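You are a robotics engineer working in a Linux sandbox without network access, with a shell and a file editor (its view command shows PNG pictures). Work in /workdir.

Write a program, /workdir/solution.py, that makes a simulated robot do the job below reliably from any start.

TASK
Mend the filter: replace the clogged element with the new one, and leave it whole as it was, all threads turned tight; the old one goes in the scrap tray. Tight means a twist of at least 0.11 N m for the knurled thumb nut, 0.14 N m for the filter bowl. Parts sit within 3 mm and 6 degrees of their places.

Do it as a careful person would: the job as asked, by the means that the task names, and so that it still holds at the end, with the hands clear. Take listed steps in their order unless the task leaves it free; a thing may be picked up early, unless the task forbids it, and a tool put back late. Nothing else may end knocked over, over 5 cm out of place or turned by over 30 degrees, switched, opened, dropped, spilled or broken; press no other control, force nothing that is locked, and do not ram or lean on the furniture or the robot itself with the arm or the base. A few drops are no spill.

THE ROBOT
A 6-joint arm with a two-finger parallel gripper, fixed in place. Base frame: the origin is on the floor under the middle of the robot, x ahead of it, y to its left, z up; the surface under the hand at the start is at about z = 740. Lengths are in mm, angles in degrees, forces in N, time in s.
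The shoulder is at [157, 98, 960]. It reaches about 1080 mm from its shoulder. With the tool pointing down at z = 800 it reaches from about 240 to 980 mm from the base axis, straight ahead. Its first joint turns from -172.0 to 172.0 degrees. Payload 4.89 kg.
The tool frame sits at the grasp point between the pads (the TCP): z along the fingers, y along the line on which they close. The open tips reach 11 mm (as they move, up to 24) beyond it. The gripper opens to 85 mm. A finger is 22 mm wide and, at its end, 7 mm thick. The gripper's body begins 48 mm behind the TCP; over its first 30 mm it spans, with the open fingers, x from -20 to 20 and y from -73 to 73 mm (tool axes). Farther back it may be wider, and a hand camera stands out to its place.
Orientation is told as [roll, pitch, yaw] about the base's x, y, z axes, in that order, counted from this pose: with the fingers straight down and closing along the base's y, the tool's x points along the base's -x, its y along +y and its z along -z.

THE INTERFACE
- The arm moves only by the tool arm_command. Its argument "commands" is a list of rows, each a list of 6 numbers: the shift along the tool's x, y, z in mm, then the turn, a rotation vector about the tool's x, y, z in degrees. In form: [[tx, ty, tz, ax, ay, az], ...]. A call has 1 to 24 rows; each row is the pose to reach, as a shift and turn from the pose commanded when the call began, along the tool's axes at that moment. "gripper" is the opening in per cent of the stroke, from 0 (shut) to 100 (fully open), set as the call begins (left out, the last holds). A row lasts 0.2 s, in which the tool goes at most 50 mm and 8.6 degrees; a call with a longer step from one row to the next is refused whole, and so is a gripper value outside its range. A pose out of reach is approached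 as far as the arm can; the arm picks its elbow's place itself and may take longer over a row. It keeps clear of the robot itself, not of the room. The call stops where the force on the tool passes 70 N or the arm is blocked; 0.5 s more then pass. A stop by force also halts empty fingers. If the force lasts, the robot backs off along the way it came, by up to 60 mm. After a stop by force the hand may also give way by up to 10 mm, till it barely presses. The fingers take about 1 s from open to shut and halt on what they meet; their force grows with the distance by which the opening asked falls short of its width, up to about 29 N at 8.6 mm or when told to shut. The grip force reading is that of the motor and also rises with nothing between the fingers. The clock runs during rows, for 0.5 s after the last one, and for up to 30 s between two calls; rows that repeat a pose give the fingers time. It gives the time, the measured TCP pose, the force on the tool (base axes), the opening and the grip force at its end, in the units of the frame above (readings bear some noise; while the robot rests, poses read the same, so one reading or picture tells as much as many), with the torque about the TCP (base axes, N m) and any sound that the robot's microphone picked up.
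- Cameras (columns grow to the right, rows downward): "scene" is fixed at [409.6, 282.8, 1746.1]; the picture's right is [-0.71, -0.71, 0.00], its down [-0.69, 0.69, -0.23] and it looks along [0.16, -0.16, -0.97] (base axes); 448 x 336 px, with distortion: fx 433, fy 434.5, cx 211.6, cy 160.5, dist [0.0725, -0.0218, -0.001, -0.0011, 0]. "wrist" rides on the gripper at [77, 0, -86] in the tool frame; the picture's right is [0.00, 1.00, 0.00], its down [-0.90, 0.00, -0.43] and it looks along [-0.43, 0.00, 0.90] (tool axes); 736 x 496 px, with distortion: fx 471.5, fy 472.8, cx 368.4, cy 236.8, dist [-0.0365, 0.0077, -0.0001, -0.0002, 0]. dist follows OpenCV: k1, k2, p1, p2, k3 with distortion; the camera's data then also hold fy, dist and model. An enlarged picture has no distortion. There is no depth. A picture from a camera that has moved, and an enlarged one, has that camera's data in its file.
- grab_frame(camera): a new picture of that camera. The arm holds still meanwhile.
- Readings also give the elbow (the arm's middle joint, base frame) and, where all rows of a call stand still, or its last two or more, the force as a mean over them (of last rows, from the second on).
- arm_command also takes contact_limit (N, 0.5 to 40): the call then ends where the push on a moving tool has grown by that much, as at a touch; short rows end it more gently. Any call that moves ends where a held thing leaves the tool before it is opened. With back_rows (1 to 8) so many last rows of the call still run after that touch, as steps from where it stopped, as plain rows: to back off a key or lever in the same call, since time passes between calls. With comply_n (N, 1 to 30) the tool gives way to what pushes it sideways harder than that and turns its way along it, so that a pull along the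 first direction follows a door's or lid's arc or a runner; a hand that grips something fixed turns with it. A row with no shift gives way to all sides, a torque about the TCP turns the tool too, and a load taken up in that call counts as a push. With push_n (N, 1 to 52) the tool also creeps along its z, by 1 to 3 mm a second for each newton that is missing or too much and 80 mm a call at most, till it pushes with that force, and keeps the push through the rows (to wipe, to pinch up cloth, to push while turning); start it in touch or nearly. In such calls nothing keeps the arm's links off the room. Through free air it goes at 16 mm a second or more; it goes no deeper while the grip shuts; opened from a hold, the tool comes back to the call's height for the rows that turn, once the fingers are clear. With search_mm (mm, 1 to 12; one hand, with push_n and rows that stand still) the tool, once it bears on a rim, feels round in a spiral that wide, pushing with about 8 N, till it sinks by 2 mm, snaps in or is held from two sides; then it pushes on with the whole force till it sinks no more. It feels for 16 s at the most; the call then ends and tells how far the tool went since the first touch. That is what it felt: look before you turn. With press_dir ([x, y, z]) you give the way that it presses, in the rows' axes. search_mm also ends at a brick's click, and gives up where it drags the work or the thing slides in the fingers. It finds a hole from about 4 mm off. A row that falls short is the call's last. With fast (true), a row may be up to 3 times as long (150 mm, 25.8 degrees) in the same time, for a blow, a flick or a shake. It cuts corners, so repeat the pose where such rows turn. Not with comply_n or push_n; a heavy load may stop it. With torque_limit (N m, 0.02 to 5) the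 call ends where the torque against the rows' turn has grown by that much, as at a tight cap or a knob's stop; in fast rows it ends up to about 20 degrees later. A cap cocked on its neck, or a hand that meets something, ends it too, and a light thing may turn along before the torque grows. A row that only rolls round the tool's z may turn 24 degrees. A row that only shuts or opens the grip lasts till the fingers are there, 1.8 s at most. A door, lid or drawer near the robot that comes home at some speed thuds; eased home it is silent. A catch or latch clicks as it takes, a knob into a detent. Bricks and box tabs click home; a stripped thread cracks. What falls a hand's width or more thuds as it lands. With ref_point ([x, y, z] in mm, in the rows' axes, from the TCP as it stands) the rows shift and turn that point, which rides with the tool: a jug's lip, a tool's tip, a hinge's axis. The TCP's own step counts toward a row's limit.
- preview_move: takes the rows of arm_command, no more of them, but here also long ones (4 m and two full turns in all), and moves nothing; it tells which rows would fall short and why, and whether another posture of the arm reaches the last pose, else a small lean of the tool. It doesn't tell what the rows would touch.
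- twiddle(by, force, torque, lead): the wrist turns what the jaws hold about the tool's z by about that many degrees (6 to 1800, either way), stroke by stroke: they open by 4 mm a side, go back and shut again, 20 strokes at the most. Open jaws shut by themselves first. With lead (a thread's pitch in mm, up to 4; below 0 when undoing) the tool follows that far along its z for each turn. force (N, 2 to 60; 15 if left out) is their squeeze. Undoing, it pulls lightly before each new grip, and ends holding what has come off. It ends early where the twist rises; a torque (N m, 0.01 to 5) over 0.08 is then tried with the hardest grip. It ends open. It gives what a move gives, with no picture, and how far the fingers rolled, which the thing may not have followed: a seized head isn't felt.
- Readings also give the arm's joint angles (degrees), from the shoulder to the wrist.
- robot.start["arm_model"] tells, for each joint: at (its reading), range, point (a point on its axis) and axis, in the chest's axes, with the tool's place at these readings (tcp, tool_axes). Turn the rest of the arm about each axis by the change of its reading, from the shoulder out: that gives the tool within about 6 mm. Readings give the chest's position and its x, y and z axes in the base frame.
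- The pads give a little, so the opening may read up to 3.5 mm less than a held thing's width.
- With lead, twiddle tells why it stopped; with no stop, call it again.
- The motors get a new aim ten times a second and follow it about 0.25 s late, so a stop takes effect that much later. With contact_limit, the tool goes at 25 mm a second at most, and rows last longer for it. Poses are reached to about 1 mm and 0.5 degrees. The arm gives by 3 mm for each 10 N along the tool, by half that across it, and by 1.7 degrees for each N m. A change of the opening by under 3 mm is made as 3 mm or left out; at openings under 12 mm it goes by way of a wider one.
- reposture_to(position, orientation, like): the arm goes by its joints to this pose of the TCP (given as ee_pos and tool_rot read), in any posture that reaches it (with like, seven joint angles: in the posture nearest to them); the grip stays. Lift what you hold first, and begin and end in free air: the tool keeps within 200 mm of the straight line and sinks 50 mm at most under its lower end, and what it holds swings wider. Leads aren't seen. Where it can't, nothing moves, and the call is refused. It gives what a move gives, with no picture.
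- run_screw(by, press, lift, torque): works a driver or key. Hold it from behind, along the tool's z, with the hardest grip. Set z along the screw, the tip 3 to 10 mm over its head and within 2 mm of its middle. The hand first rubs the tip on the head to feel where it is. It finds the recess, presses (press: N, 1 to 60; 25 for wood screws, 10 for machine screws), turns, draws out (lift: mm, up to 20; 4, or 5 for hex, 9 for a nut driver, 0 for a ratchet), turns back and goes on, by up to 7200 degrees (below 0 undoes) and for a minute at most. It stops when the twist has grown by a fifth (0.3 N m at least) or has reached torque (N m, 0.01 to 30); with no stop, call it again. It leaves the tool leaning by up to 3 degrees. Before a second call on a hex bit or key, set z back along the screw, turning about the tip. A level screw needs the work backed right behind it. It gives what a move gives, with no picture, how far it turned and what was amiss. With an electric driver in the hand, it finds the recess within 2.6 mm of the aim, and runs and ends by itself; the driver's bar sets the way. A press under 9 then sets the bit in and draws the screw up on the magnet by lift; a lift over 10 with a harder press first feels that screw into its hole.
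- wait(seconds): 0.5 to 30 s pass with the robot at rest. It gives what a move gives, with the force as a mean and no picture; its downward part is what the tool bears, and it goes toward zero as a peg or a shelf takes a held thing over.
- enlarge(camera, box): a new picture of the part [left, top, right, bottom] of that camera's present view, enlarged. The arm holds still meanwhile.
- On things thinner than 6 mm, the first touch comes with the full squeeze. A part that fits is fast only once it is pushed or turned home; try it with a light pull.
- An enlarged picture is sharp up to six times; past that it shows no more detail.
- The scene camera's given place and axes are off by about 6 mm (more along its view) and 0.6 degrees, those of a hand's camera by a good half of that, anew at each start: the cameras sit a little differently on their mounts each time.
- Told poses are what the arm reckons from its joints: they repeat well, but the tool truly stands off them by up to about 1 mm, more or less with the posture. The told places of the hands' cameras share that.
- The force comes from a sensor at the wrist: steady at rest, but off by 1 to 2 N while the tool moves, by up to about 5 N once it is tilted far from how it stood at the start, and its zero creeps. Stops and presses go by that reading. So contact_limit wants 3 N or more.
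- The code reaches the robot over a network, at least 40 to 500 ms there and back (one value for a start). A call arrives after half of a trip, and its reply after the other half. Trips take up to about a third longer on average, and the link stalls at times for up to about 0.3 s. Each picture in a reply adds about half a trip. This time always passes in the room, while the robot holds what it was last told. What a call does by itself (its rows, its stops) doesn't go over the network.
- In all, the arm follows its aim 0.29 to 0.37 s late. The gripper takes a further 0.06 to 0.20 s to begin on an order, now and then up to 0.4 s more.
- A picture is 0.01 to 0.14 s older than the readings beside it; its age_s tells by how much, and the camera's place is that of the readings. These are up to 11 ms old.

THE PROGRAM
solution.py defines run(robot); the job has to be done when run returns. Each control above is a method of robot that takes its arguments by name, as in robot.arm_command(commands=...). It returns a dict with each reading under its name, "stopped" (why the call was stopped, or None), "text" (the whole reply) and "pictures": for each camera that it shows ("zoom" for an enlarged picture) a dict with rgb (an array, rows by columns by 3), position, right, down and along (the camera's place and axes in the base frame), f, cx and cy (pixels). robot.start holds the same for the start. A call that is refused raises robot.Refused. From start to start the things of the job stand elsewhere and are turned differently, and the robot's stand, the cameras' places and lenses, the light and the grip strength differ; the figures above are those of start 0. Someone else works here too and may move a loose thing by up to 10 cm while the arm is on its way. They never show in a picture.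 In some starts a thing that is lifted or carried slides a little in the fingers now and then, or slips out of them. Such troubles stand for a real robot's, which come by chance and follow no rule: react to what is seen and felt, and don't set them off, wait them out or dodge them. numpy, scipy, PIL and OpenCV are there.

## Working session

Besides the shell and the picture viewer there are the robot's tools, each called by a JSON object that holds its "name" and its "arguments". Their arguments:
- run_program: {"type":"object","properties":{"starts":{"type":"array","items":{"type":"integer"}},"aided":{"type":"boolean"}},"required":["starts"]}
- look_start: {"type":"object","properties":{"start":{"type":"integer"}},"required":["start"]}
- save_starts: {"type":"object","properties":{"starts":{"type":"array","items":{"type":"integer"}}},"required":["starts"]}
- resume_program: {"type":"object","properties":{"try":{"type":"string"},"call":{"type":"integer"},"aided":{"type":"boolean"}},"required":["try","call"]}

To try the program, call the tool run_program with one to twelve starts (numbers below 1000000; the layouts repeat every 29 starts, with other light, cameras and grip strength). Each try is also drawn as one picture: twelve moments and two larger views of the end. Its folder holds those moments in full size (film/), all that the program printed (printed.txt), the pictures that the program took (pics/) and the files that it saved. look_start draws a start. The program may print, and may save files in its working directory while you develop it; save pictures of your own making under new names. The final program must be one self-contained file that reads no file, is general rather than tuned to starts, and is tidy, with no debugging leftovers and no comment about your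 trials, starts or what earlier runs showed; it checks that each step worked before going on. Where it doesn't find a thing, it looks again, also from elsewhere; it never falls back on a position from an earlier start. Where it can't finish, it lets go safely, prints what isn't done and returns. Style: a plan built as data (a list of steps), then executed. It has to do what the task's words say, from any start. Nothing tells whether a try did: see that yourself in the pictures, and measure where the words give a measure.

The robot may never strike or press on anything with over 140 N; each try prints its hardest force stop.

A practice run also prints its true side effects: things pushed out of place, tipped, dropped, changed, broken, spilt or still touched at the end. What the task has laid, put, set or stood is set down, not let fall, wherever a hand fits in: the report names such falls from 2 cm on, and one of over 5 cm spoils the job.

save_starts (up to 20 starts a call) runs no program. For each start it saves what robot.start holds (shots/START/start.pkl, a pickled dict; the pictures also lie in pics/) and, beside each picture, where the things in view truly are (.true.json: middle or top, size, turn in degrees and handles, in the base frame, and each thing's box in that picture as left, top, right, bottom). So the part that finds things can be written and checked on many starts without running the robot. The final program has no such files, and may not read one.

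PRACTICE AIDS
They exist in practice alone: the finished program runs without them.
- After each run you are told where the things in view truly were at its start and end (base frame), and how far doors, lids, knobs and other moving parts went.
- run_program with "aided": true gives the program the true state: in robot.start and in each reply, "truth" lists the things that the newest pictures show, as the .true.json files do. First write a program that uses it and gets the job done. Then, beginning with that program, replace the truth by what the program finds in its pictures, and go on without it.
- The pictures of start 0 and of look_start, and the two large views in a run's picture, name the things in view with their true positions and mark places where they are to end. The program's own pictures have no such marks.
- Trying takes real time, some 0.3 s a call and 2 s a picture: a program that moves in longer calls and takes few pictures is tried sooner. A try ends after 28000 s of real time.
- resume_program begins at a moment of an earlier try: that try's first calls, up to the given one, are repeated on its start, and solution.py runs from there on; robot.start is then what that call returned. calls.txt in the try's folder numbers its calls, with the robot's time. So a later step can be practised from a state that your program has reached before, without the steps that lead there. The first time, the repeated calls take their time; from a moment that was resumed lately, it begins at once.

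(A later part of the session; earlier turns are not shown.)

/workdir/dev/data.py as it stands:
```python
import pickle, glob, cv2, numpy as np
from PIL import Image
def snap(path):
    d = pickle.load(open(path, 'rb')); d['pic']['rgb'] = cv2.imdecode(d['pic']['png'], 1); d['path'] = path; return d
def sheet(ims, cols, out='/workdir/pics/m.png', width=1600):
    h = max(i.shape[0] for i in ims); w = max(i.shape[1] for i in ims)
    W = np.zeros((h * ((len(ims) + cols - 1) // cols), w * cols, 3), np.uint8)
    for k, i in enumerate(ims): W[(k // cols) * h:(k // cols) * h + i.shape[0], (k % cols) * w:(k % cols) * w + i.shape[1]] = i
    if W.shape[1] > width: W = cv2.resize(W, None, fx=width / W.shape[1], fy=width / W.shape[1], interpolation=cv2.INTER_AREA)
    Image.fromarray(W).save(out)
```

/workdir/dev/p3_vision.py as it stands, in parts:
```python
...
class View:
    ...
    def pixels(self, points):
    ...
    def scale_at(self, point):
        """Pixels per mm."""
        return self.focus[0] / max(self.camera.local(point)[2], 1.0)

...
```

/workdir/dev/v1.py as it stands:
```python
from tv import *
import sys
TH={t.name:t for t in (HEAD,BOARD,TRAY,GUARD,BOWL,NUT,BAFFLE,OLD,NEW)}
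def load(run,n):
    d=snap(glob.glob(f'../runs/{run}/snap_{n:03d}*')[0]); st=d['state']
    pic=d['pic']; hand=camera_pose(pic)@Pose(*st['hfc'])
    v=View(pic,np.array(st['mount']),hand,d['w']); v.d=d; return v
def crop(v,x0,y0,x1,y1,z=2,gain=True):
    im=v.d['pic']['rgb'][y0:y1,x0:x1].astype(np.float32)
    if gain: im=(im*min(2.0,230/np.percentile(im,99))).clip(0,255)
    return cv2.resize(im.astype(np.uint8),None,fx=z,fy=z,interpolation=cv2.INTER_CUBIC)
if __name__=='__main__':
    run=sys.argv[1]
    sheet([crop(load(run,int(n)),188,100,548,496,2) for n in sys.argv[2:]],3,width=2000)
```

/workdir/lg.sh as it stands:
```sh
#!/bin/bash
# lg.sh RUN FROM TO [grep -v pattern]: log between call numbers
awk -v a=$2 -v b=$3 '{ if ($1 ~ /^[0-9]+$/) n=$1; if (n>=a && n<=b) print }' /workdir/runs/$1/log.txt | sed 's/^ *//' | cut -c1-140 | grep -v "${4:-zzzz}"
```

```bash
cd /workdir; grep -n "=====" runs/020_start13/log.txt | cut -c1-110; N=$(grep "===== push the guard" runs/020_start13/log.txt | sed 's/.*at call \([0-9]*\).*/\1/'); ./lg.sh 020_start13 $N $((N+45)) "TRUE\ \(filter\|baffle\|knurled\)" | cut -c1-125
```

```text
7: ===== look over the bench at call 0 cpu 0 mount [0. 0. 0. 0. 0. 0.]
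16: ===== measure the filter at call 5 cpu 3 mount [0. 0. 0. 0. 0. 0.]
29: ===== stand the new element ready at call 14 cpu 3 mount [ 2.5   0.98 -0.21  0.06  0.33  0.1 ]
330: ===== pull off the guard at call 126 cpu 15 mount [ 2.5   0.98 -0.21  0.06  0.33  0.1 ]
373: ===== unscrew the bowl at call 142 cpu 16 mount [ 2.5   0.98 -0.21  0.06  0.33  0.1 ]
427: ===== unscrew the thumb nut at call 173 cpu 17 mount [ 2.5   0.98 -0.21  0.06  0.33  0.1 ]
510: ===== lift off the baffle at call 224 cpu 18 mount [ 2.5   0.98 -0.21  0.06  0.33  0.1 ]
551: ===== put the clogged element in the scrap tray at call 241 cpu 21 mount [ 2.5   0.98 -0.21  0.06  0.33  
583: ===== fit the new element at call 258 cpu 22 mount [ 2.5   0.98 -0.21  0.06  0.33  0.1 ]
628: ===== fit the baffle at call 278 cpu 22 mount [ 2.5   0.98 -0.21  0.06  0.33  0.1 ]
736: ===== screw the thumb nut tight at call 326 cpu 25 mount [ 2.5   0.98 -0.21  0.06  0.33  0.1 ]
821: ===== screw the bowl tight at call 376 cpu 26 mount [ 2.5   0.98 -0.21  0.06  0.33  0.1 ]
889: ===== push the guard home at call 415 cpu 27 mount [ 2.5   0.98 -0.21  0.06  0.33  0.1 ]
1530: ===== let go safely at call 608 cpu 43 mount [ 2.5   0.98 -0.21  0.06  0.33  0.1 ]
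415 PIC put_on-bowl_line_up
< sight filter head True [759.3 70.5 740.0 tilt 0 yaw -156] 0.73
< shows_fitted True
===== push the guard home at call 415 cpu 27 mount [ 2.5   0.98 -0.21  0.06  0.33  0.1 ]
> pick_up bowl guard
416 t856 777.9 410.3 917.3 r 0.1 -0.1 -0.2 F 0.0 0.6 -0.3 T 0.01 w 85.1
417 PIC put_on-guard_line_up
< sight bowl guard True [776.6 411.0 752.0 tilt 0 yaw -156] 0.71
< best_grasp <776.6 411.0 816.0 y0 p0.0> 10.00
418 t858 775.8 411.4 876.6 r 0.1 -0.1 -0.2 F 0.2 0.3 -0.2 T 0.02 w 80.3
419 PIC put_on-guard_pick_up
< sight bowl guard True [776.8 410.8 752.0 tilt 0 yaw -156] 0.80
420 t861 775.7 411.5 868.3 r 0.1 -0.1 0.3 F 0.2 0.4 0.2 T 0.02 w 70.3
421 t865 776.1 410.3 815.5 r 0.1 -0.1 0.3 F 0.5 0.4 -0.2 T 0.02 w 70.3
422 t868 776.2 410.4 816.0 r -0.1 0.1 0.0 F 0.2 -0.1 -0.0 T 0.01 w 56.2
423 t869 776.2 410.3 835.8 r -0.1 0.1 0.0 F 0.2 0.2 -0.9 T 0.0 w 56.2
HOLD filter bowl [  16.2 -340.3    3.4] tilt 0
TRUE bowl guard 778 410 814 yaw -156 tilt 0
SLID bowl guard [-1.8 -0.3 21.8] tilt 0
> offer bowl guard .
424 t870 776.1 410.8 960.1 r -0.1 0.1 0.0 F 0.7 0.0 -1.2 T 0.01 w 56.2
SLID filter bowl [  15.9 -340.6  127.7] tilt 0
TRUE bowl guard 778 410 938 yaw -156 tilt 0
SLID bowl guard [-1.9 -0.8 22.1] tilt 0
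425 t873 759.3 70.3 960.3 r 0.2 -0.5 0.1 F 0.1 0.4 -0.5 T 0.02 w 45.5 heard: thud stopped in row 9: the held thing left the t
SLID filter bowl [  0.4  -0.7 127.3] tilt 0
TRUE bowl guard 850 366 769 yaw -73 tilt 90
SLID bowl guard [-89.5 294.9 193.1] tilt 90
TRUE air filter leaflet 981 114 873 yaw -92 tilt 0
! offer Slipped('it slipped out of the fingers')
> recover it slipped out of the fingers bowl guard
426 t876 759.4 70.0 960.5 r 0.3 -0.5 0.1 F 0.0 0.4 -0.4 T 0.02 w 0.0
TRUE bowl guard 852 377 768 yaw -59 tilt 90
> shows_fitted bowl guard 14
427 t877 758.7 70.8 924.5 r 0.0 0.1 0.1 F 0.0 0.3 0.0 T 0.02 w 55.5
428 PIC put_on-guard_line_up
< sight filter head True [759.4 70.6 740.0 tilt 0 yaw -156] 0.73
< shows_fitted False
> find bowl guard [760.0 70.5 752.0 tilt 0 yaw 0]
429 t879 760.5 71.0 950.6 r -0.1 0.1 0.1 F 0.5 -0.3 0.0 T -0.01 w 84.7
430 PIC put_on-guard_find
< sight bowl guard False None None
431 t881 759.2 70.5 1040.1 r -0.1 0.0 0.1 F 0.3 -0.1 -0.3 T 0.01 w 84.7
432 t884 760.4 70.6 1039.8 r 0.0 0.1 69.7 F 0.3 0.4 -0.5 T 0.01 w 85.1
433 PIC put_on-guard_find
< sight bowl guard True [817.0 352.9 768.1 tilt 88 yaw 33] 0.65
> pick_up bowl guard
434 t889 852.8 375.4 918.5 r 0.0 -0.2 0.1 F 0.4 0.9 0.3 T 0.01 w 84.7
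435 PIC put_on-guard_line_up
< sight bowl guard True [816.3 356.8 768.1 tilt 88 yaw 32] 0.58
< best_grasp <872.5 391.4 773.5 y-148 p-40.0> -143.18
436 t895 705.4 310.8 917.7 r 0.0 -40.2 -148.4 F 1.5 -0.9 -0.7 T -0.13 w 79.9
437 t897 713.4 315.3 912.4 r -0.1 -39.7 -148.3 F 0.6 -1.4 0.5 T -0.13 w 79.9 out of reach, approached as far as the arm can: 
438 PIC put_on-guard_pick_up
< sight bowl guard False [816.3 356.8 768.1 tilt 88 yaw 32] 0.00
! pick_up Trouble('the bowl guard is no longer where it was')
> recover the bowl guard is no longer where it was bowl guard
439 t899 713.4 315.2 912.4 r -0.2 -39.7 -148.3 F 0.7 -1.5 0.6 T -0.14 w 84.7
440 t901 712.8 315.3 917.2 r -0.1 -39.6 -148.3 F 1.0 -0.8 0.2 T -0.12 w 84.7
> find bowl guard [816.3 356.8 768.1 tilt 88 yaw 32]
441 t902 711.9 314.6 921.1 r -0.1 -39.6 -148.3 F 1.2 -1.0 -0.1 T -0.13 w 84.7 out of reach, approached as far as the arm can:
442 t907 816.8 356.8 949.5 r 0.0 -0.1 0.2 F 0.5 0.3 -0.2 T 0.01 w 84.7
443 PIC put_on-guard_find
< sight bowl guard False None None
444 t909 816.7 356.8 1040.6 r 0.0 -0.2 0.2 F 0.5 0.1 -0.5 T 0.0 w 84.7
445 t912 816.2 356.2 1039.6 r 0.1 -0.2 70.0 F 0.7 0.6 -0.4 T 0.0 w 84.7
446 PIC put_on-guard_find
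< sight bowl guard True [887.9 399.7 767.9 tilt 90 yaw -149] 0.63
> pick_up bowl guard
447 t916 851.2 378.1 916.7 r -0.1 0.4 -0.3 F 0.5 0.5 0.0 T 0.01 w 84.7
448 PIC put_on-guard_line_up
< sight bowl guard True [888.0 399.8 767.9 tilt 90 yaw -149] 0.67
< best_grasp <831.5 365.6 770.7 y31 p-40.0> 4.86
449 t919 831.5 365.6 917.0 r -0.4 -40.3 31.6 F 0.2 1.7 -0.7 T -0.12 w 79.9
450 t921 831.7 365.8 835.4 r -0.3 -40.2 31.4 F 0.1 1.7 -1.0 T -0.12 w 79.9
451 PIC put_on-guard_pick_up
< sight bowl guard True [888.1 399.5 768.1 tilt 90 yaw -149] 0.68
452 t923 831.7 365.3 828.3 r 0.1 -39.6 31.2 F 0.1 1.5 -0.3 T -0.11 w 69.9
453 t928 831.8 365.5 773.3 r 0.3 -40.1 30.5 F -0.2 1.9 0.2 T -0.15 w 69.9 stopped in row 19: touch
454 t930 831.6 365.6 775.0 r 0.4 -40.2 30.6 F -0.7 2.1 2.4 T -0.16 w 55.9
455 t932 831.4 365.8 793.3 r -0.4 -39.8 31.1 F -0.2 2.0 -1.2 T -0.19 w 55.9
HOLD filter bowl [ 138.9 -217.6 -165.9] tilt 0
TRUE bowl guard 852 377 786 yaw -60 tilt 90
SLID bowl guard [-13.3  -0.9  20.6] tilt 90
> set_down service board .
456 t933 831.1 365.3 956.8 r 0.2 -39.9 30.7 F -0.1 2.1 -1.7 T -0.18 w 55.9
SLID filter bowl [ 242.  -217.5  -41.7] tilt 0
TRUE bowl guard 852 377 950 yaw -59 tilt 90
SLID bowl guard [-14.   -0.7  20.6] tilt 90
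457 t938 779.8 406.5 957.1 r 0.2 49.8 -59.9 F 0.3 2.2 -0.9 T 0.15 w 55.9
SLID filter bowl [-276.3 -185.4 -135.3] tilt 0
TRUE bowl guard 777 412 933 yaw 158 tilt 0
SLID bowl guard [-14.4   0.3  20.3] tilt 0
458 PIC put_on-guard_line_up
< measure_grasp bowl guard -45.77 0.05 47.73 lean 49.71 match 0.89
< sight service board False [708.4 370.3 740.0 tilt 0 yaw -119] 0.00
> find service board [708.4 370.3 740.0 tilt 0 yaw -119]
459 t942 708.6 370.1 956.7 r -0.1 0.3 0.2 F 0.4 0.8 -1.2 T 0.0 w 55.9
SLID filter bowl [ -51.  -300.1  124. ] tilt 0
TRUE bowl guard 723 370 936 yaw -130 tilt 50
SLID bowl guard [-14.5  -0.1  20.6] tilt 50
460 t943 708.8 370.4 949.8 r 0.2 -0.1 0.2 F 0.2 0.2 -0.7 T 0.02 w 55.9
SLID filter bowl [ -49.9 -301.   115.8] tilt 0
TRUE bowl guard 723 370 929 yaw -130 tilt 50
SLID bowl guard [-14.2  -0.5  20.8] tilt 50grep: warning: stray \ before white space
```

```bash
cd /workdir; ls runs/020_start13 | grep -v "^snap\|^state" ; ls runs/020_start13 | grep "put_on-new" ; ls runs/016_start0 | grep -i "new" ; cat dev/tv.py | head -60
```

```text
calls.txt
film
film.png
log.txt
pics
printed.txt
solution.py
snap_260_put_on-new_line_up.pkl
snap_263_put_on-new_pick_up.pkl
snap_271_put_on-new_line_up.pkl
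snap_278_put_on-new_line_up.pkl
snap_016_make_ready-new_line_up.pkl
snap_018_make_ready-new_pick_up.pkl
snap_025_make_ready-new_line_up.pkl
snap_032_make_ready-new_line_up.pkl
snap_156_put_on-new_line_up.pkl
snap_158_put_on-new_pick_up.pkl
snap_166_put_on-new_line_up.pkl
snap_173_put_on-new_line_up.pkl
import sys, glob, pickle
src=''.join(open(f'/workdir/dev/{n}').read() for n in sorted(__import__('os').listdir('/workdir/dev')) if n.startswith('p') and n[1].isdigit())
exec(src)
from data import snap, sheet
def view_of(d, mount=np.zeros(6)):
    hand=Pose(np.array(d['p'],float), turn('xyz', d['rot'])@TOOL_DOWN)
    v=View(d["pic"], mount, hand, d["w"]); v.d=d; return v
def draw(v, items, crop=None, zoom=2, mask=False):
    im=v.d['pic']['rgb'].astype(np.float32); im=(im*min(2.0,200/np.percentile(im,98))).clip(0,255).astype(np.uint8)
    if mask: im[v.free==0,0]=120
    im=cv2.resize(im,None,fx=zoom,fy=zoom,interpolation=cv2.INTER_CUBIC)
    allp=[]
    for it in items:
        _,px,_,_=v.outline(*it); allp.append(px)
        for p in (px+.5)*zoom-.5: cv2.circle(im,(int(round(p[0])),int(round(p[1]))),0 if zoom<2 else 1,(255,0,0),-1)
    if crop:
        c=((np.vstack(allp).min(0)+np.vstack(allp).max(0))/2*zoom).astype(int) if len(np.vstack(allp)) else np.array([368,248])*zoom
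        im=cv2.getRectSubPix(im,(crop,crop),(float(c[0]),float(c[1])))
    return im
```

```bash
cd /workdir/dev; cat > t9.py <<'E'
from v1 import *
ims=[]
for run,n in (('020_start13',263),('016_start0',158),('020_start13',19),('020_start13',278),('016_start0',173),('020_start13',16)):
    v=load(run,n); st=v.d['state']
    T=v.d['T']['new element']['centre']; px=v.pixels(np.array([T],float))[0].astype(int); r=int(32*v.scale_at(np.array(T,float)))
    im=v.d['pic']['rgb'][max(px[1]-r,0):px[1]+r,max(px[0]-r,0):px[0]+r].astype(np.float32); im=(im*240/np.percentile(im,99.5)).clip(0,255).astype(np.uint8)
    ims.append(cv2.resize(im,(480,480),interpolation=cv2.INTER_CUBIC))
sheet(ims,3,width=1440)
E
python t9.py
```

```text
(no output)
```

View /workdir/pics/m.png

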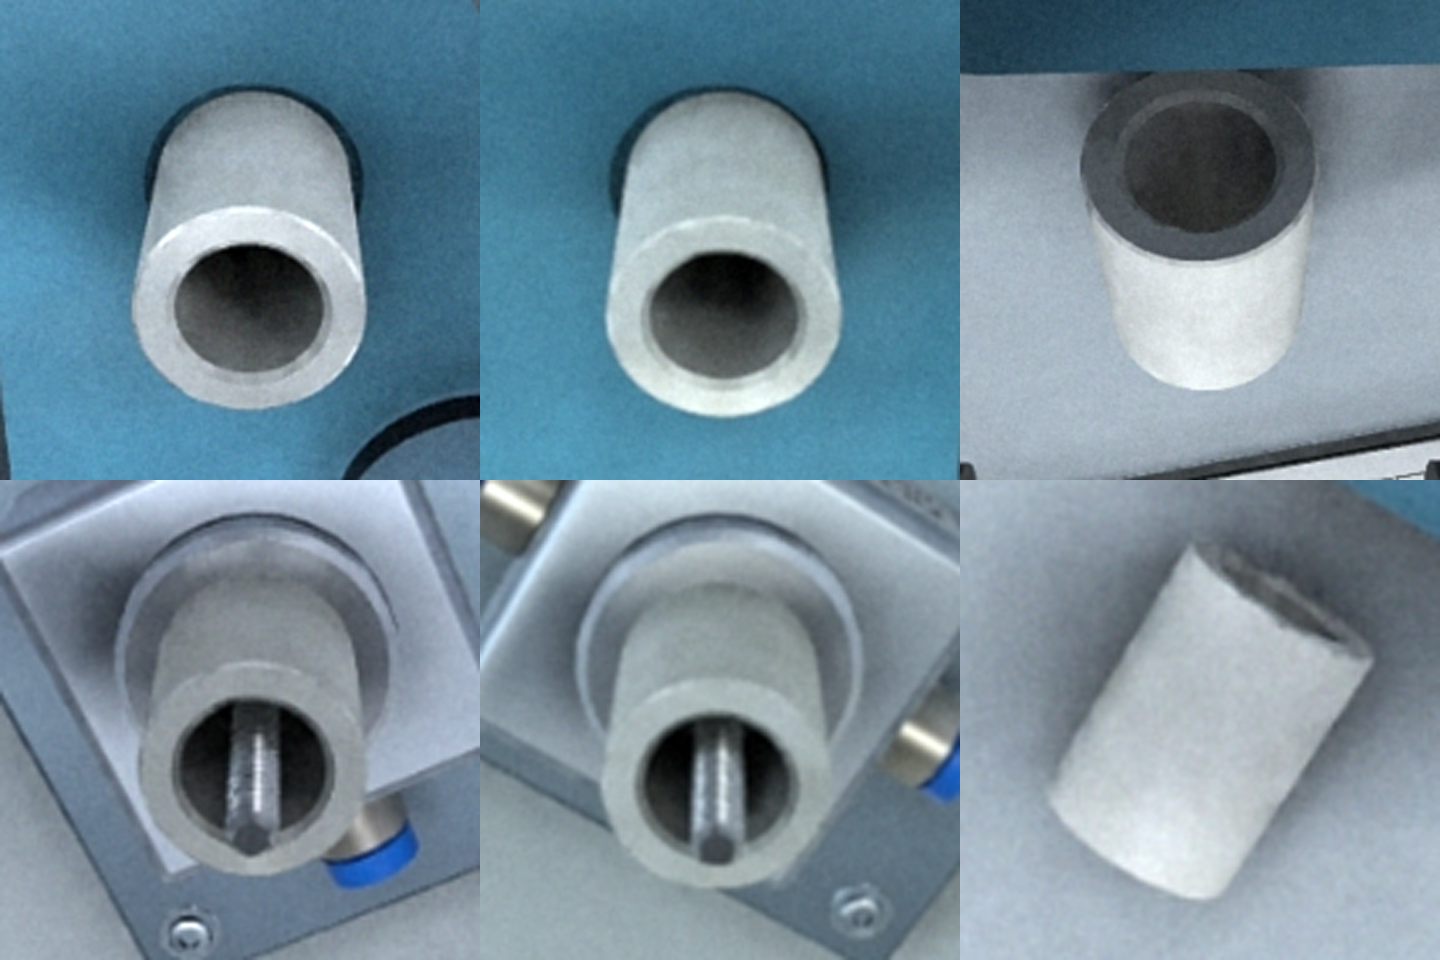

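```bash
cd /workdir; ls pics | head -50; find runs -name "*zoom*png" | head -20; grep -h -i -o '"name": "[^"]*"' -r shots/0/*.true.json shots/0/pics/*.true.json 2>/dev/null | sort | uniq
```

```text
all_scene.png
all_wrist.png
m.png
runs/009_start0/pics/136_zoom.png
runs/010_start0/pics/135_zoom.png
runs/004_start0/pics/004_zoom.png
runs/004_start0/pics/008_zoom.png
runs/004_start0/pics/007_zoom.png
runs/004_start0/pics/006_zoom.png
runs/004_start0/pics/003_zoom.png
runs/005_start0/pics/005_zoom.png
runs/005_start0/pics/029_zoom.png
runs/005_start0/pics/006_zoom.png
runs/005_start0/pics/010_zoom.png
"name": "bowl guard"
"name": "filter bowl"
"name": "filter head"
"name": "new element"
"name": "scrap tray"
```

```bash
cd /workdir/dev; python - <<'E'
import cv2,glob
from data import sheet
fs=sorted(glob.glob('../runs/004_start0/pics/*zoom.png'))
print(fs)
sheet([cv2.imread(f)[...,::-1].copy() for f in fs[:4]],2,width=1500)
E
```

```text
['../runs/004_start0/pics/003_zoom.png', '../runs/004_start0/pics/004_zoom.png', '../runs/004_start0/pics/006_zoom.png', '../runs/004_start0/pics/007_zoom.png', '../runs/004_start0/pics/008_zoom.png']
```

View /workdir/pics/m.png

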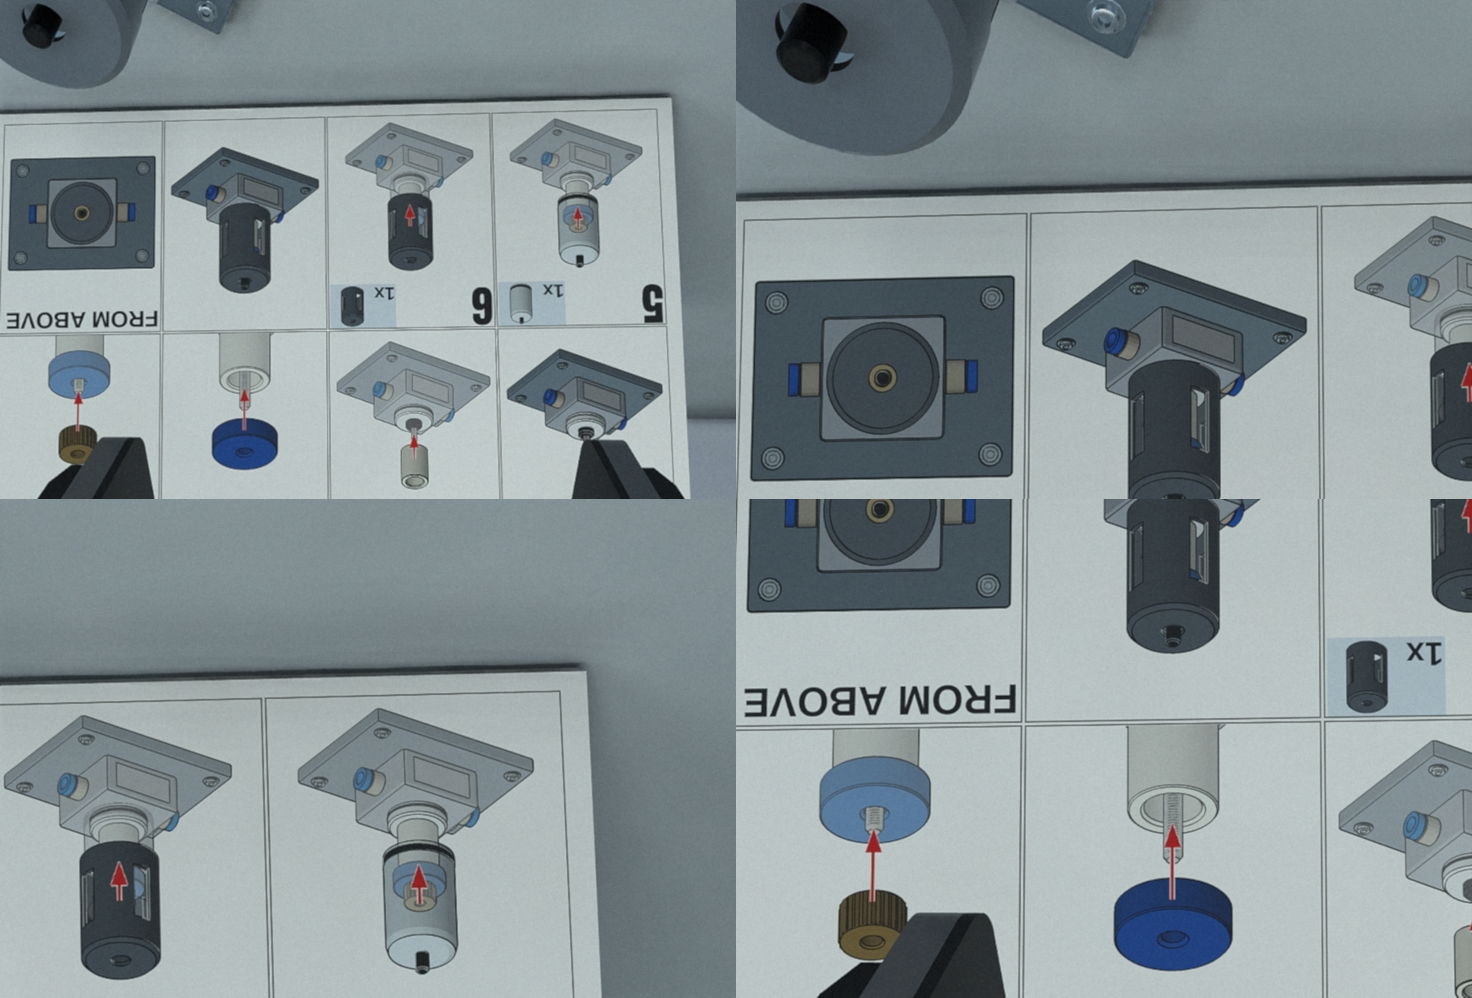

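```bash
cd /workdir; cat runs/020_start3/printed.txt; ./lg.sh 020_start3 14 62 "TRUE.\(filter\|baffle\|knurled\)" | cut -c1-125
```

```text
fit the new element: the new element does not keep still
fit the new element: the new element is no longer where it was
fit the new element: the new element is no longer where it was
fit the new element: the new element is no longer where it was
fit the new element: the new element is no longer where it was
fit the new element: the new element is no longer where it was
fit the new element: the new element does not keep still
Not done: fit the new element; fit the baffle; screw the thumb nut tight; screw the bowl tight; push the guard home; take the hand away
14 PIC measure_filter-_measure_filter
===== stand the new element ready at call 14 cpu 3 mount [-3.08 -0.6   3.81 -0.28  0.05 -0.05]
> pick_up new element
15 t28 865.4 306.5 917.1 r -0.1 0.1 -0.1 F -0.8 -0.1 0.0 T 0.0 w 85.1
16 PIC make_ready-new_line_up
< sight new element True [863.0 319.4 753.9 tilt 90 yaw -73] 0.89
< best_grasp <864.9 313.1 767.6 y-73 p-40.0> 9.27
17 t31 864.9 312.6 917.3 r 0.1 -39.9 -73.4 F -0.6 -2.1 1.8 T 0.2 w 52.4
18 t33 865.0 312.8 807.9 r -0.1 -40.0 -73.3 F -0.7 -1.6 2.0 T 0.21 w 52.4
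19 PIC make_ready-new_pick_up
< sight new element True [863.3 319.0 753.9 tilt 90 yaw -73] 0.83
20 t34 864.9 312.7 800.1 r -0.1 -39.9 -73.2 F -0.5 -2.2 2.7 T 0.23 w 42.4
21 t37 865.3 313.1 766.9 r -0.1 -39.9 -73.2 F -0.4 -2.1 1.8 T 0.21 w 42.4
22 t38 865.3 313.1 767.2 r 0.4 -40.2 -73.6 F -1.1 -2.4 2.0 T 0.35 w 27.9
23 t40 864.8 313.2 787.4 r 0.4 -40.2 -73.6 F -1.1 -1.7 1.5 T 0.25 w 27.9
TRUE new element 869 301 774 yaw 17 tilt 90
HOLD new element [-1.2  0.5 18.6] tilt 90
> set_down service board .
24 t41 865.3 313.4 929.9 r -0.4 -40.0 -73.0 F -0.3 -2.1 1.4 T 0.19 w 27.9
TRUE new element 869 302 917 yaw 17 tilt 90
25 t45 739.5 377.2 931.0 r 0.0 47.3 -30.8 F 1.9 1.2 -1.4 T 0.01 w 27.9
TRUE new element 728 384 918 yaw -4 tilt 177
26 PIC make_ready-new_line_up
< measure_grasp new element -14.12 0.09 28.96 lean 49.25 match 0.92
< sight service board True [769.2 449.8 740.0 tilt 0 yaw -89] 0.66
27 t47 743.2 375.5 797.3 r 0.2 48.4 -30.3 F 0.7 1.7 -1.2 T -0.01 w 27.9
TRUE new element 732 382 785 yaw -4 tilt 178
28 t49 742.2 376.9 788.1 r 0.0 48.9 -30.0 F 1.7 1.5 -2.4 T 0.02 w 27.9
TRUE new element 731 384 776 yaw -4 tilt 179
29 t52 742.4 376.9 784.4 r 0.0 48.8 -30.0 F 0.8 1.5 -1.2 T 0.02 w 27.9 stopped in row 7: touch
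TRUE new element 731 383 772 yaw -4 tilt 179
30 t53 742.4 376.8 784.4 r 0.0 48.8 -30.0 F 1.2 1.7 -1.5 T 0.03 w 41.6
TRUE new element 730 384 771 yaw -3 tilt 180
31 t57 741.1 375.8 907.1 r 0.2 48.5 -30.1 F 0.9 2.1 -2.1 T 0.02 w 41.6 out of reach, approached as far as the arm can: row 14
32 t58 739.6 375.2 916.6 r 0.3 48.5 -30.0 F 1.5 1.8 -2.1 T 0.03 w 41.6
33 PIC make_ready-new_line_up
< sight new element True [730.9 383.3 754.7 tilt 0 yaw -30] 0.99
===== pull off the guard at call 33 cpu 4 mount [-3.08 -0.6   3.81 -0.28  0.05 -0.05]
> take_off bowl guard
34 t59 739.5 375.2 916.6 r 0.3 48.5 -30.1 F 1.2 1.7 -2.1 T 0.01 w 41.6 out of reach, approached as far as the arm can: row 1 
35 t62 878.9 154.8 925.3 r 0.1 0.1 0.0 F 0.2 0.3 0.5 T 0.01 w 70.9
36 PIC park-guard_line_up
< sight filter head True [879.9 154.8 740.0 tilt 0 yaw 109] 0.90
37 t63 879.3 154.6 900.8 r 0.0 0.1 0.0 F -0.3 0.1 1.0 T -0.01 w 70.9
38 t66 879.5 154.5 850.0 r 0.0 0.0 0.0 F -0.1 0.6 1.1 T 0.02 w 70.9
39 t69 879.5 154.6 850.3 r 0.1 0.0 0.0 F 0.0 0.6 2.2 T 0.02 w 56.4
40 t72 879.8 154.8 869.8 r 0.1 0.0 0.0 F 0.5 -0.3 -0.5 T 0.0 w 56.4 heard: pop
HOLD filter bowl [-0.2  0.1 36.8] tilt 0
TRUE bowl guard 880 155 848 yaw -72 tilt 0
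SLID bowl guard [-0.2  0.2 21.8] tilt 0
41 t75 879.3 154.6 956.9 r 0.1 0.0 0.0 F 0.1 0.0 -0.4 T 0.0 w 56.4
SLID filter bowl [ -0.7   0.2 123.9] tilt 0
TRUE bowl guard 880 155 934 yaw -72 tilt 0
SLID bowl guard [-0.7  0.4 22.9] tilt 0
> set_down service board .
42 t78 729.9 454.5 956.6 r 0.1 0.0 0.0 F 0.9 -0.6 -0.2 T 0.0 w 56.4
SLID filter bowl [-150.1 -299.7  123.1] tilt 0
TRUE bowl guard 730 455 934 yaw -71 tilt 0
SLID bowl guard [-0.1  0.5 22.6] tilt 0
43 PIC park-guard_line_up
< measure_grasp bowl guard -0.36 0.17 64.50 lean 0.00 match 0.88
< sight service board True [768.9 448.5 740.0 tilt 0 yaw -89] 0.89
< sight new element True [729.8 383.8 754.6 tilt 0 yaw -30] 0.98
44 t80 728.8 452.2 833.7 r -0.3 0.0 0.0 F 0.3 0.5 -0.4 T 0.02 w 56.4
SLID filter bowl [-151.2 -297.2    2.3] tilt 0
TRUE bowl guard 729 452 811 yaw -72 tilt 0
SLID bowl guard [-0.2 -0.1 22.7] tilt 0
45 t82 729.2 453.0 824.8 r -0.3 0.1 0.0 F 0.7 0.2 0.0 T 0.01 w 56.4
SLID filter bowl [-150.8 -298.    -6.9] tilt 0
TRUE bowl guard 729 453 803 yaw -71 tilt 0
SLID bowl guard [ 0.2  0.1 21.8] tilt 0
46 t84 728.6 453.1 818.2 r 0.1 -0.1 0.0 F 0.2 0.1 0.9 T 0.01 w 56.4 stopped in row 10: touch
SLID filter bowl [-151.4 -298.1  -15.1] tilt 0
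TRUE bowl guard 729 453 796 yaw -71 tilt 0
SLID bowl guard [-0.4 -0.1 22.2] tilt 0
47 t86 728.6 453.1 818.2 r 0.1 -0.1 0.0 F -0.0 0.2 0.6 T 0.01 w 70.5
SLID filter bowl [-151.4 -298.1  -15.1] tilt 0
SLID bowl guard [-0.4 -0.1 22.2] tilt 0
48 t88 728.0 453.0 917.1 r 0.1 -0.1 0.0 F 0.5 -0.2 0.2 T 0.0 w 70.5
49 t90 728.0 453.0 916.9 r 0.1 -0.1 0.0 F 0.4 -0.1 0.2 T 0.0 w 70.5
50 PIC park-guard_line_up
< sight bowl guard True [728.8 453.1 753.9 tilt 0 yaw 109] 0.83
< sight new element True [729.7 383.7 754.5 tilt 0 yaw -30] 0.97
===== unscrew the bowl at call 50 cpu 5 mount [-3.08 -0.6   3.81 -0.28  0.05 -0.05]
> take_off filter bowl
51 t91 728.0 452.8 924.4 r 0.1 -0.1 0.0 F 0.7 0.2 -0.2 T 0.01 w 70.5
52 t94 879.7 154.0 925.8 r -0.3 0.1 0.0 F -0.1 0.8 -0.4 T 0.01 w 64.4
53 PIC park-bowl_line_up
< sight filter head True [879.7 154.7 740.0 tilt 0 yaw 109] 0.83
54 t95 879.5 154.2 909.3 r 0.1 0.0 0.0 F 0.8 -0.5 0.6 T 0.0 w 64.4
55 t99 879.2 154.4 852.8 r 0.1 0.0 0.0 F -0.1 0.2 0.9 T 0.02 w 64.4
> unscrew filter bowl 852.00
56 t101 879.2 154.5 852.4 r 0.0 -0.1 -158.8 F 0.4 0.2 0.3 T 0.01 w 59.3
57 t102 880.5 155.1 852.7 r 0.0 -0.1 -158.6 F -0.1 0.1 0.5 T 0.01 w 59.3
58 t107 880.5 154.6 854.7 r 0.0 0.0 161.6 F 2.8 -0.2 2.9 T -0.03 w 48.8
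59 t108 880.5 154.6 854.7 r 0.0 0.0 161.6 F 3.7 -0.4 -0.5 T -0.02 w 48.8
60 t109 880.5 154.6 854.7 r 0.0 0.0 161.5 F 0.0 -0.1 1.4 T 0.02 w 48.8
61 t113 880.6 154.6 854.4 r -0.1 0.0 -159.2 F 0.3 0.4 0.5 T 0.01 w 58.7
62 t114 879.4 155.0 852.9 r -0.1 0.0 -158.9 F 0.4 -0.1 1.1 T 0.0 w 58.7
```

```bash
cd /workdir; ./lg.sh 020_start13 286 304 | cut -c1-125; echo; grep -n "meets something" runs/020_start15/log.txt | head -2; N=$(grep "===== push the guard" runs/020_start15/log.txt | sed 's/.*at call \([0-9]*\).*/\1/'); ./lg.sh 020_start15 $((N+6)) $((N+22)) "filter.bowl" | cut -c1-125
```

```text
286 t557 742.6 351.4 777.1 r 0.1 0.1 -79.9 F 0.2 0.2 0.6 T 0.01 w 35.5
TRUE baffle disc 743 350 758 yaw 124 tilt 0
287 t559 742.5 351.1 797.1 r 0.1 0.1 -79.9 F 0.0 0.3 0.2 T -0.01 w 35.5
TRUE baffle disc 743 350 777 yaw 124 tilt 0
HOLD baffle disc [-1.2  0.3 20.1] tilt 0
> offer baffle .
288 t560 742.5 351.4 918.3 r 0.0 0.1 -79.9 F -0.3 0.4 0.2 T 0.0 w 35.5
TRUE baffle disc 743 350 899 yaw 124 tilt 0
289 t563 758.3 70.3 919.0 r 0.1 0.4 0.0 F -0.5 0.4 0.2 T 0.01 w 35.5
TRUE baffle disc 759 70 899 yaw -156 tilt 0
290 t565 759.0 70.5 895.8 r -0.3 0.1 0.0 F -0.3 0.3 -0.2 T 0.01 w 35.5
TRUE baffle disc 759 70 876 yaw -156 tilt 0
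291 PIC put_on-baffle_line_up
< measure_grasp baffle -0.95 -0.12 26.28 lean 0.09 match 0.71
< sight filter head True [759.5 70.9 740.0 tilt 0 yaw -156] 0.80
292 t566 758.6 71.4 884.9 r -0.3 0.1 0.0 F -0.7 0.5 0.3 T 0.01 w 35.5
TRUE baffle disc 759 71 865 yaw -156 tilt 0
293 t568 758.8 71.1 875.3 r 0.4 0.1 0.0 F 0.2 0.4 0.0 T 0.01 w 35.5 stopped in row 6: touch
TRUE baffle disc 759 71 856 yaw -156 tilt 0
294 PIC put_on-baffle_lower_onto
< measure_grasp baffle -0.95 -0.19 26.21 lean 0.09 match 0.66
! offer Trouble('the baffle meets something above its place')
> recover the baffle meets something above its place baffle
295 t573 758.5 71.3 895.5 r -0.3 0.1 0.0 F -0.2 0.8 -0.3 T 0.01 w 35.5
TRUE baffle disc 759 71 876 yaw -156 tilt 0
296 t574 758.3 71.2 918.7 r -0.3 0.1 0.0 F -0.3 0.3 -0.2 T 0.01 w 35.5
TRUE baffle disc 759 71 899 yaw -156 tilt 0
> set_down service board .
297 t578 708.0 451.8 920.0 r 0.1 0.3 -79.8 F 0.2 -0.2 0.5 T 0.01 w 35.5
TRUE baffle disc 708 451 900 yaw 124 tilt 0
298 PIC put_on-baffle_line_up
< measure_grasp baffle -0.56 -0.01 25.75 lean 2.82 match 0.70
< sight service board True [708.4 370.3 740.0 tilt 0 yaw -119] 0.65
299 t584 708.4 451.7 919.5 r 0.1 2.7 99.7 F -0.1 0.5 0.4 T 0.01 w 35.5
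TRUE baffle disc 709 450 900 yaw -57 tilt 3
300 t586 708.3 451.3 793.8 r 0.0 2.7 100.1 F 0.5 0.2 -0.1 T 0.02 w 35.5
TRUE baffle disc 709 450 774 yaw -56 tilt 3
301 t588 707.7 451.1 784.8 r 0.0 2.7 100.1 F 0.1 -0.2 0.2 T 0.02 w 35.5
TRUE baffle disc 708 450 765 yaw -56 tilt 3
302 t591 708.4 451.5 777.9 r 0.0 2.7 100.1 F 0.3 0.1 1.1 T 0.02 w 35.5 stopped in row 11: touch
TRUE baffle disc 709 450 758 yaw -56 tilt 3
303 t592 708.4 451.5 777.9 r 0.0 2.7 100.1 F 0.2 0.4 0.6 T 0.02 w 49.6
TRUE baffle disc 709 450 757 yaw -56 tilt 0
304 t596 707.9 452.1 916.5 r 0.0 2.7 100.1 F -0.1 0.3 0.0 T 0.0 w 49.6

576:  ! offer Trouble('the bowl guard meets something above its place')
577: > recover the bowl guard meets something above its place bowl guard
284 t614 687.2 614.8 816.1 r -0.1 0.0 0.0 F -0.7 0.7 0.9 T 0.01 w 70.4
285 t616 687.5 614.1 816.5 r 0.2 0.1 0.0 F -0.4 0.2 1.6 T 0.01 w 55.7
286 t618 687.5 614.2 835.9 r 0.2 0.1 0.0 F 0.0 0.3 -1.0 T -0.02 w 55.7
TRUE bowl guard 688 614 813 yaw 176 tilt 0
SLID bowl guard [-0.5 -0.3 22.9] tilt 0
> offer bowl guard .
287 t619 682.3 609.1 960.7 r 0.2 0.1 0.0 F 0.0 -0.3 -1.1 T -0.02 w 55.7
TRUE bowl guard 683 609 938 yaw 176 tilt 0
SLID bowl guard [-0.7 -0.2 22.7] tilt 0
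288 t622 697.4 205.2 960.8 r -0.1 -0.7 40.2 F -0.1 0.7 -0.6 T 0.0 w 55.7
TRUE bowl guard 698 206 938 yaw -144 tilt 1
SLID bowl guard [-0.7  0.3 22.8] tilt 1
289 PIC put_on-guard_line_up
< measure_grasp bowl guard -0.07 0.32 64.26 lean -0.51 match 0.80
< sight filter head True [698.4 206.3 740.0 tilt 0 yaw -144] 0.93
290 t624 698.3 205.8 949.1 r 0.0 -0.7 40.2 F -0.7 0.4 -0.6 T 0.0 w 55.7
TRUE bowl guard 699 207 926 yaw -144 tilt 1
SLID bowl guard [-1.   0.5 23.1] tilt 1
291 t627 698.3 205.4 926.6 r 0.0 -0.6 40.1 F -0.8 0.2 0.0 T -0.01 w 55.7 stopped in row 12: touch
TRUE bowl guard 699 206 904 yaw -144 tilt 0
SLID bowl guard [-0.7  0.  22.6] tilt 0
292 PIC put_on-guard_lower_onto
< measure_grasp bowl guard -0.06 0.36 64.12 lean -0.52 match 0.80
! offer Trouble('the bowl guard meets something above its place')
> recover the bowl guard meets something above its place bowl guard
293 t631 697.9 205.5 945.9 r 0.0 -0.7 40.2 F 0.0 0.3 -1.0 T -0.02 w 55.7
TRUE bowl guard 699 206 923 yaw -144 tilt 1
SLID bowl guard [-0.9 -0.3 22.9] tilt 1
294 t632 698.6 205.6 956.7 r 0.0 -0.7 40.2 F 0.1 0.8 -1.1 T -0.01 w 55.7
TRUE bowl guard 699 206 934 yaw -144 tilt 1
SLID bowl guard [-0.3  0.  22.7] tilt 1
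> set_down service board .
295 t636 685.8 610.7 956.4 r -0.2 -0.5 40.1 F -0.5 -0.3 -0.5 T -0.01 w 55.7
TRUE bowl guard 686 611 934 yaw -144 tilt 1
SLID bowl guard [-0.2  0.2 22.4] tilt 1
296 PIC put_on-guard_line_up
< measure_grasp bowl guard -0.07 0.37 64.13 lean -0.52 match 0.87
< sight service board True [655.3 540.6 740.0 tilt 0 yaw -85] 0.78
297 t639 688.5 612.9 831.3 r -0.2 -0.5 40.1 F -0.1 0.1 -0.8 T 0.01 w 55.7
TRUE bowl guard 689 614 808 yaw -144 tilt 1
SLID bowl guard [-0.9  0.6 23.3] tilt 1
298 t641 688.3 613.1 822.5 r -0.2 -0.5 40.1 F -0.6 0.7 -0.5 T 0.01 w 55.7
TRUE bowl guard 689 614 800 yaw -144 tilt 1
SLID bowl guard [-0.9  0.3 22.5] tilt 1
299 t644 688.7 613.1 816.8 r 0.3 -0.6 40.1 F -0.5 0.5 0.7 T 0.01 w 55.7 stopped in row 9: touch
TRUE bowl guard 689 614 794 yaw -144 tilt 0
SLID bowl guard [-0.6  0.4 22.8] tilt 0
300 t645 688.7 613.1 816.9 r 0.3 -0.6 40.1 F -0.4 0.5 0.3 T 0.01 w 70.8
TRUE bowl guard 690 614 794 yaw -144 tilt 0
SLID bowl guard [-1.3 -0.3 22.9] tilt 0
```

```bash
cd /workdir; python - <<'E'
import pickle,numpy as np
np.set_printoptions(precision=2,suppress=True)
for s in (0,3,13):
    d=pickle.load(open(f'shots/{s}/start.pkl','rb'))
    m=d['arm_model']; print(s, d['joint angles'], d['chest position'], d['chest axes'])
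    if s==0: print(m)
    else: print([j['point'] for j in (m['joints'] if 'joints' in m else [])])
print(d.keys())
E
grep -h "out of reach" runs/020_start3/log.txt runs/020_start13/log.txt | cut -c1-330 | head -8
```

```text
0 [-44.9, 4.5, 0.0, 97.9, 102.4, 90.0, -44.9] [0.0, -0.1, 959.9] [[1.0, 0.0, 0.0], [0.0, 1.0, 0.0], [0.0, 0.0, 1.0]]
{'at': [-44.89, 4.53, 0.0, 97.86, 102.44, 90.02, -44.87], 'range': [[-170.0, 170.0], [-95.0, 112.0], [0.0, 0.0], [2.0, 164.0], [-66.0, 273.0], [-170.0, 170.0], [-175.0, 175.0]], 'point': [[60.0, 0.0, 0.0], [157.4, 97.8, 0.0], [157.4, 97.8, 0.0], [88.7, -18.7, 423.7], [360.0, -288.9, 339.6], [449.6, -199.0, 339.6], [520.5, -269.6, 239.7]], 'axis': [[0.0, 0.0, 1.0], [0.7057, 0.7085, 0.0], [0.0, 0.0, 0.0], [0.7057, 0.7085, 0.0], [-0.7057, -0.7085, 0.0], [-0.7085, 0.7057, -0.001], [0.0004, -0.001, -1.0]], 'slides': [False, False, False, False, False, False, False], 'tcp': [520.6, -269.8, 97.6], 'tool_axes': [[-1.0, 0.0002, -0.0004], [0.0002, 1.0, -0.001], [0.0004, -0.001, -1.0]]}
3 [-32.4, -6.8, 0.0, 103.5, 96.7, 90.0, -32.4] [0.0, -0.0, 959.8] [[1.0, 0.0, 0.0], [0.0, 1.0, 0.0], [0.0, 0.0, 1.0]]
[]
13 [-9.8, 4.9, 0.0, 89.6, 94.6, 90.0, -9.8] [0.1, -0.0, 959.8] [[1.0, 0.0, 0.0], [0.0, 1.0, 0.0], [0.0, 0.0, 1.0]]
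[]
dict_keys(['stopped', 'text', 'clock', 'ee_pos', 'tool_rot', 'contact_force', 'torque', 'gripper_width', 'grip_force', 'joint angles', 'elbow', 'chest position', 'chest axes', 'pictures', 'arm_model'])
  31 t57 741.1 375.8 907.1 r 0.2 48.5 -30.1 F 0.9 2.1 -2.1 T 0.02 w 41.6 out of reach, approached as far as the arm can: row 14 (row 14: joint 3 at its end (1 is at the shoulder); short by 10.0 mm and 0.0 degrees)
  34 t59 739.5 375.2 916.6 r 0.3 48.5 -30.1 F 1.2 1.7 -2.1 T 0.01 w 41.6 out of reach, approached as far as the arm can: row 1 (row 1: joint 3 at its end (1 is at the shoulder); short by 9.0 mm and 0.0 degrees)
  194 t375 979.3 19.1 893.3 r -0.2 -40.0 84.7 F 2.4 0.3 -1.7 T 0.1 w 52.4 out of reach, approached as far as the arm can: row 2 (row 2: joint 3 at its end (1 is at the shoulder); short by 30.0 mm and 0.0 degrees)
  206 t392 977.2 20.0 894.3 r -0.1 -40.2 85.1 F 2.3 0.0 -0.8 T 0.1 w 52.4 out of reach, approached as far as the arm can: row 2 (row 2: joint 3 at its end (1 is at the shoulder); short by 32.0 mm and 0.0 degrees)
  218 t410 979.1 20.6 893.6 r -0.3 -39.8 84.9 F 2.9 0.1 -1.4 T 0.14 w 52.4 out of reach, approached as far as the arm can: row 2 (row 2: joint 3 at its end (1 is at the shoulder); short by 31.0 mm and 0.0 degrees)
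  228 t425 990.5 6.1 889.7 r -0.1 -40.0 80.5 F 3.4 -0.4 -1.8 T 0.22 w 52.4 out of reach, approached as far as the arm can: row 2 (row 2: joint 3 at its end (1 is at the shoulder); short by 32.0 mm and 0.0 degrees)
  241 t441 917.3 120.2 916.5 r 0.2 8.7 -17.4 F 0.1 1.1 -0.5 T -0.01 w 52.4 out of reach, approached as far as the arm can: row 3 (row 3: joint 3 at its end (1 is at the shoulder); short by 2.0 mm and 3.0 degrees)
  242 t442 917.7 120.3 915.6 r 0.2 8.7 -17.9 F 0.0 0.9 -0.2 T -0.02 w 52.4 out of reach, approached as far as the arm can: row 1 (row 1: joint 3 at its end (1 is at the shoulder); short by 20.0 mm and 7.0 degrees)
```

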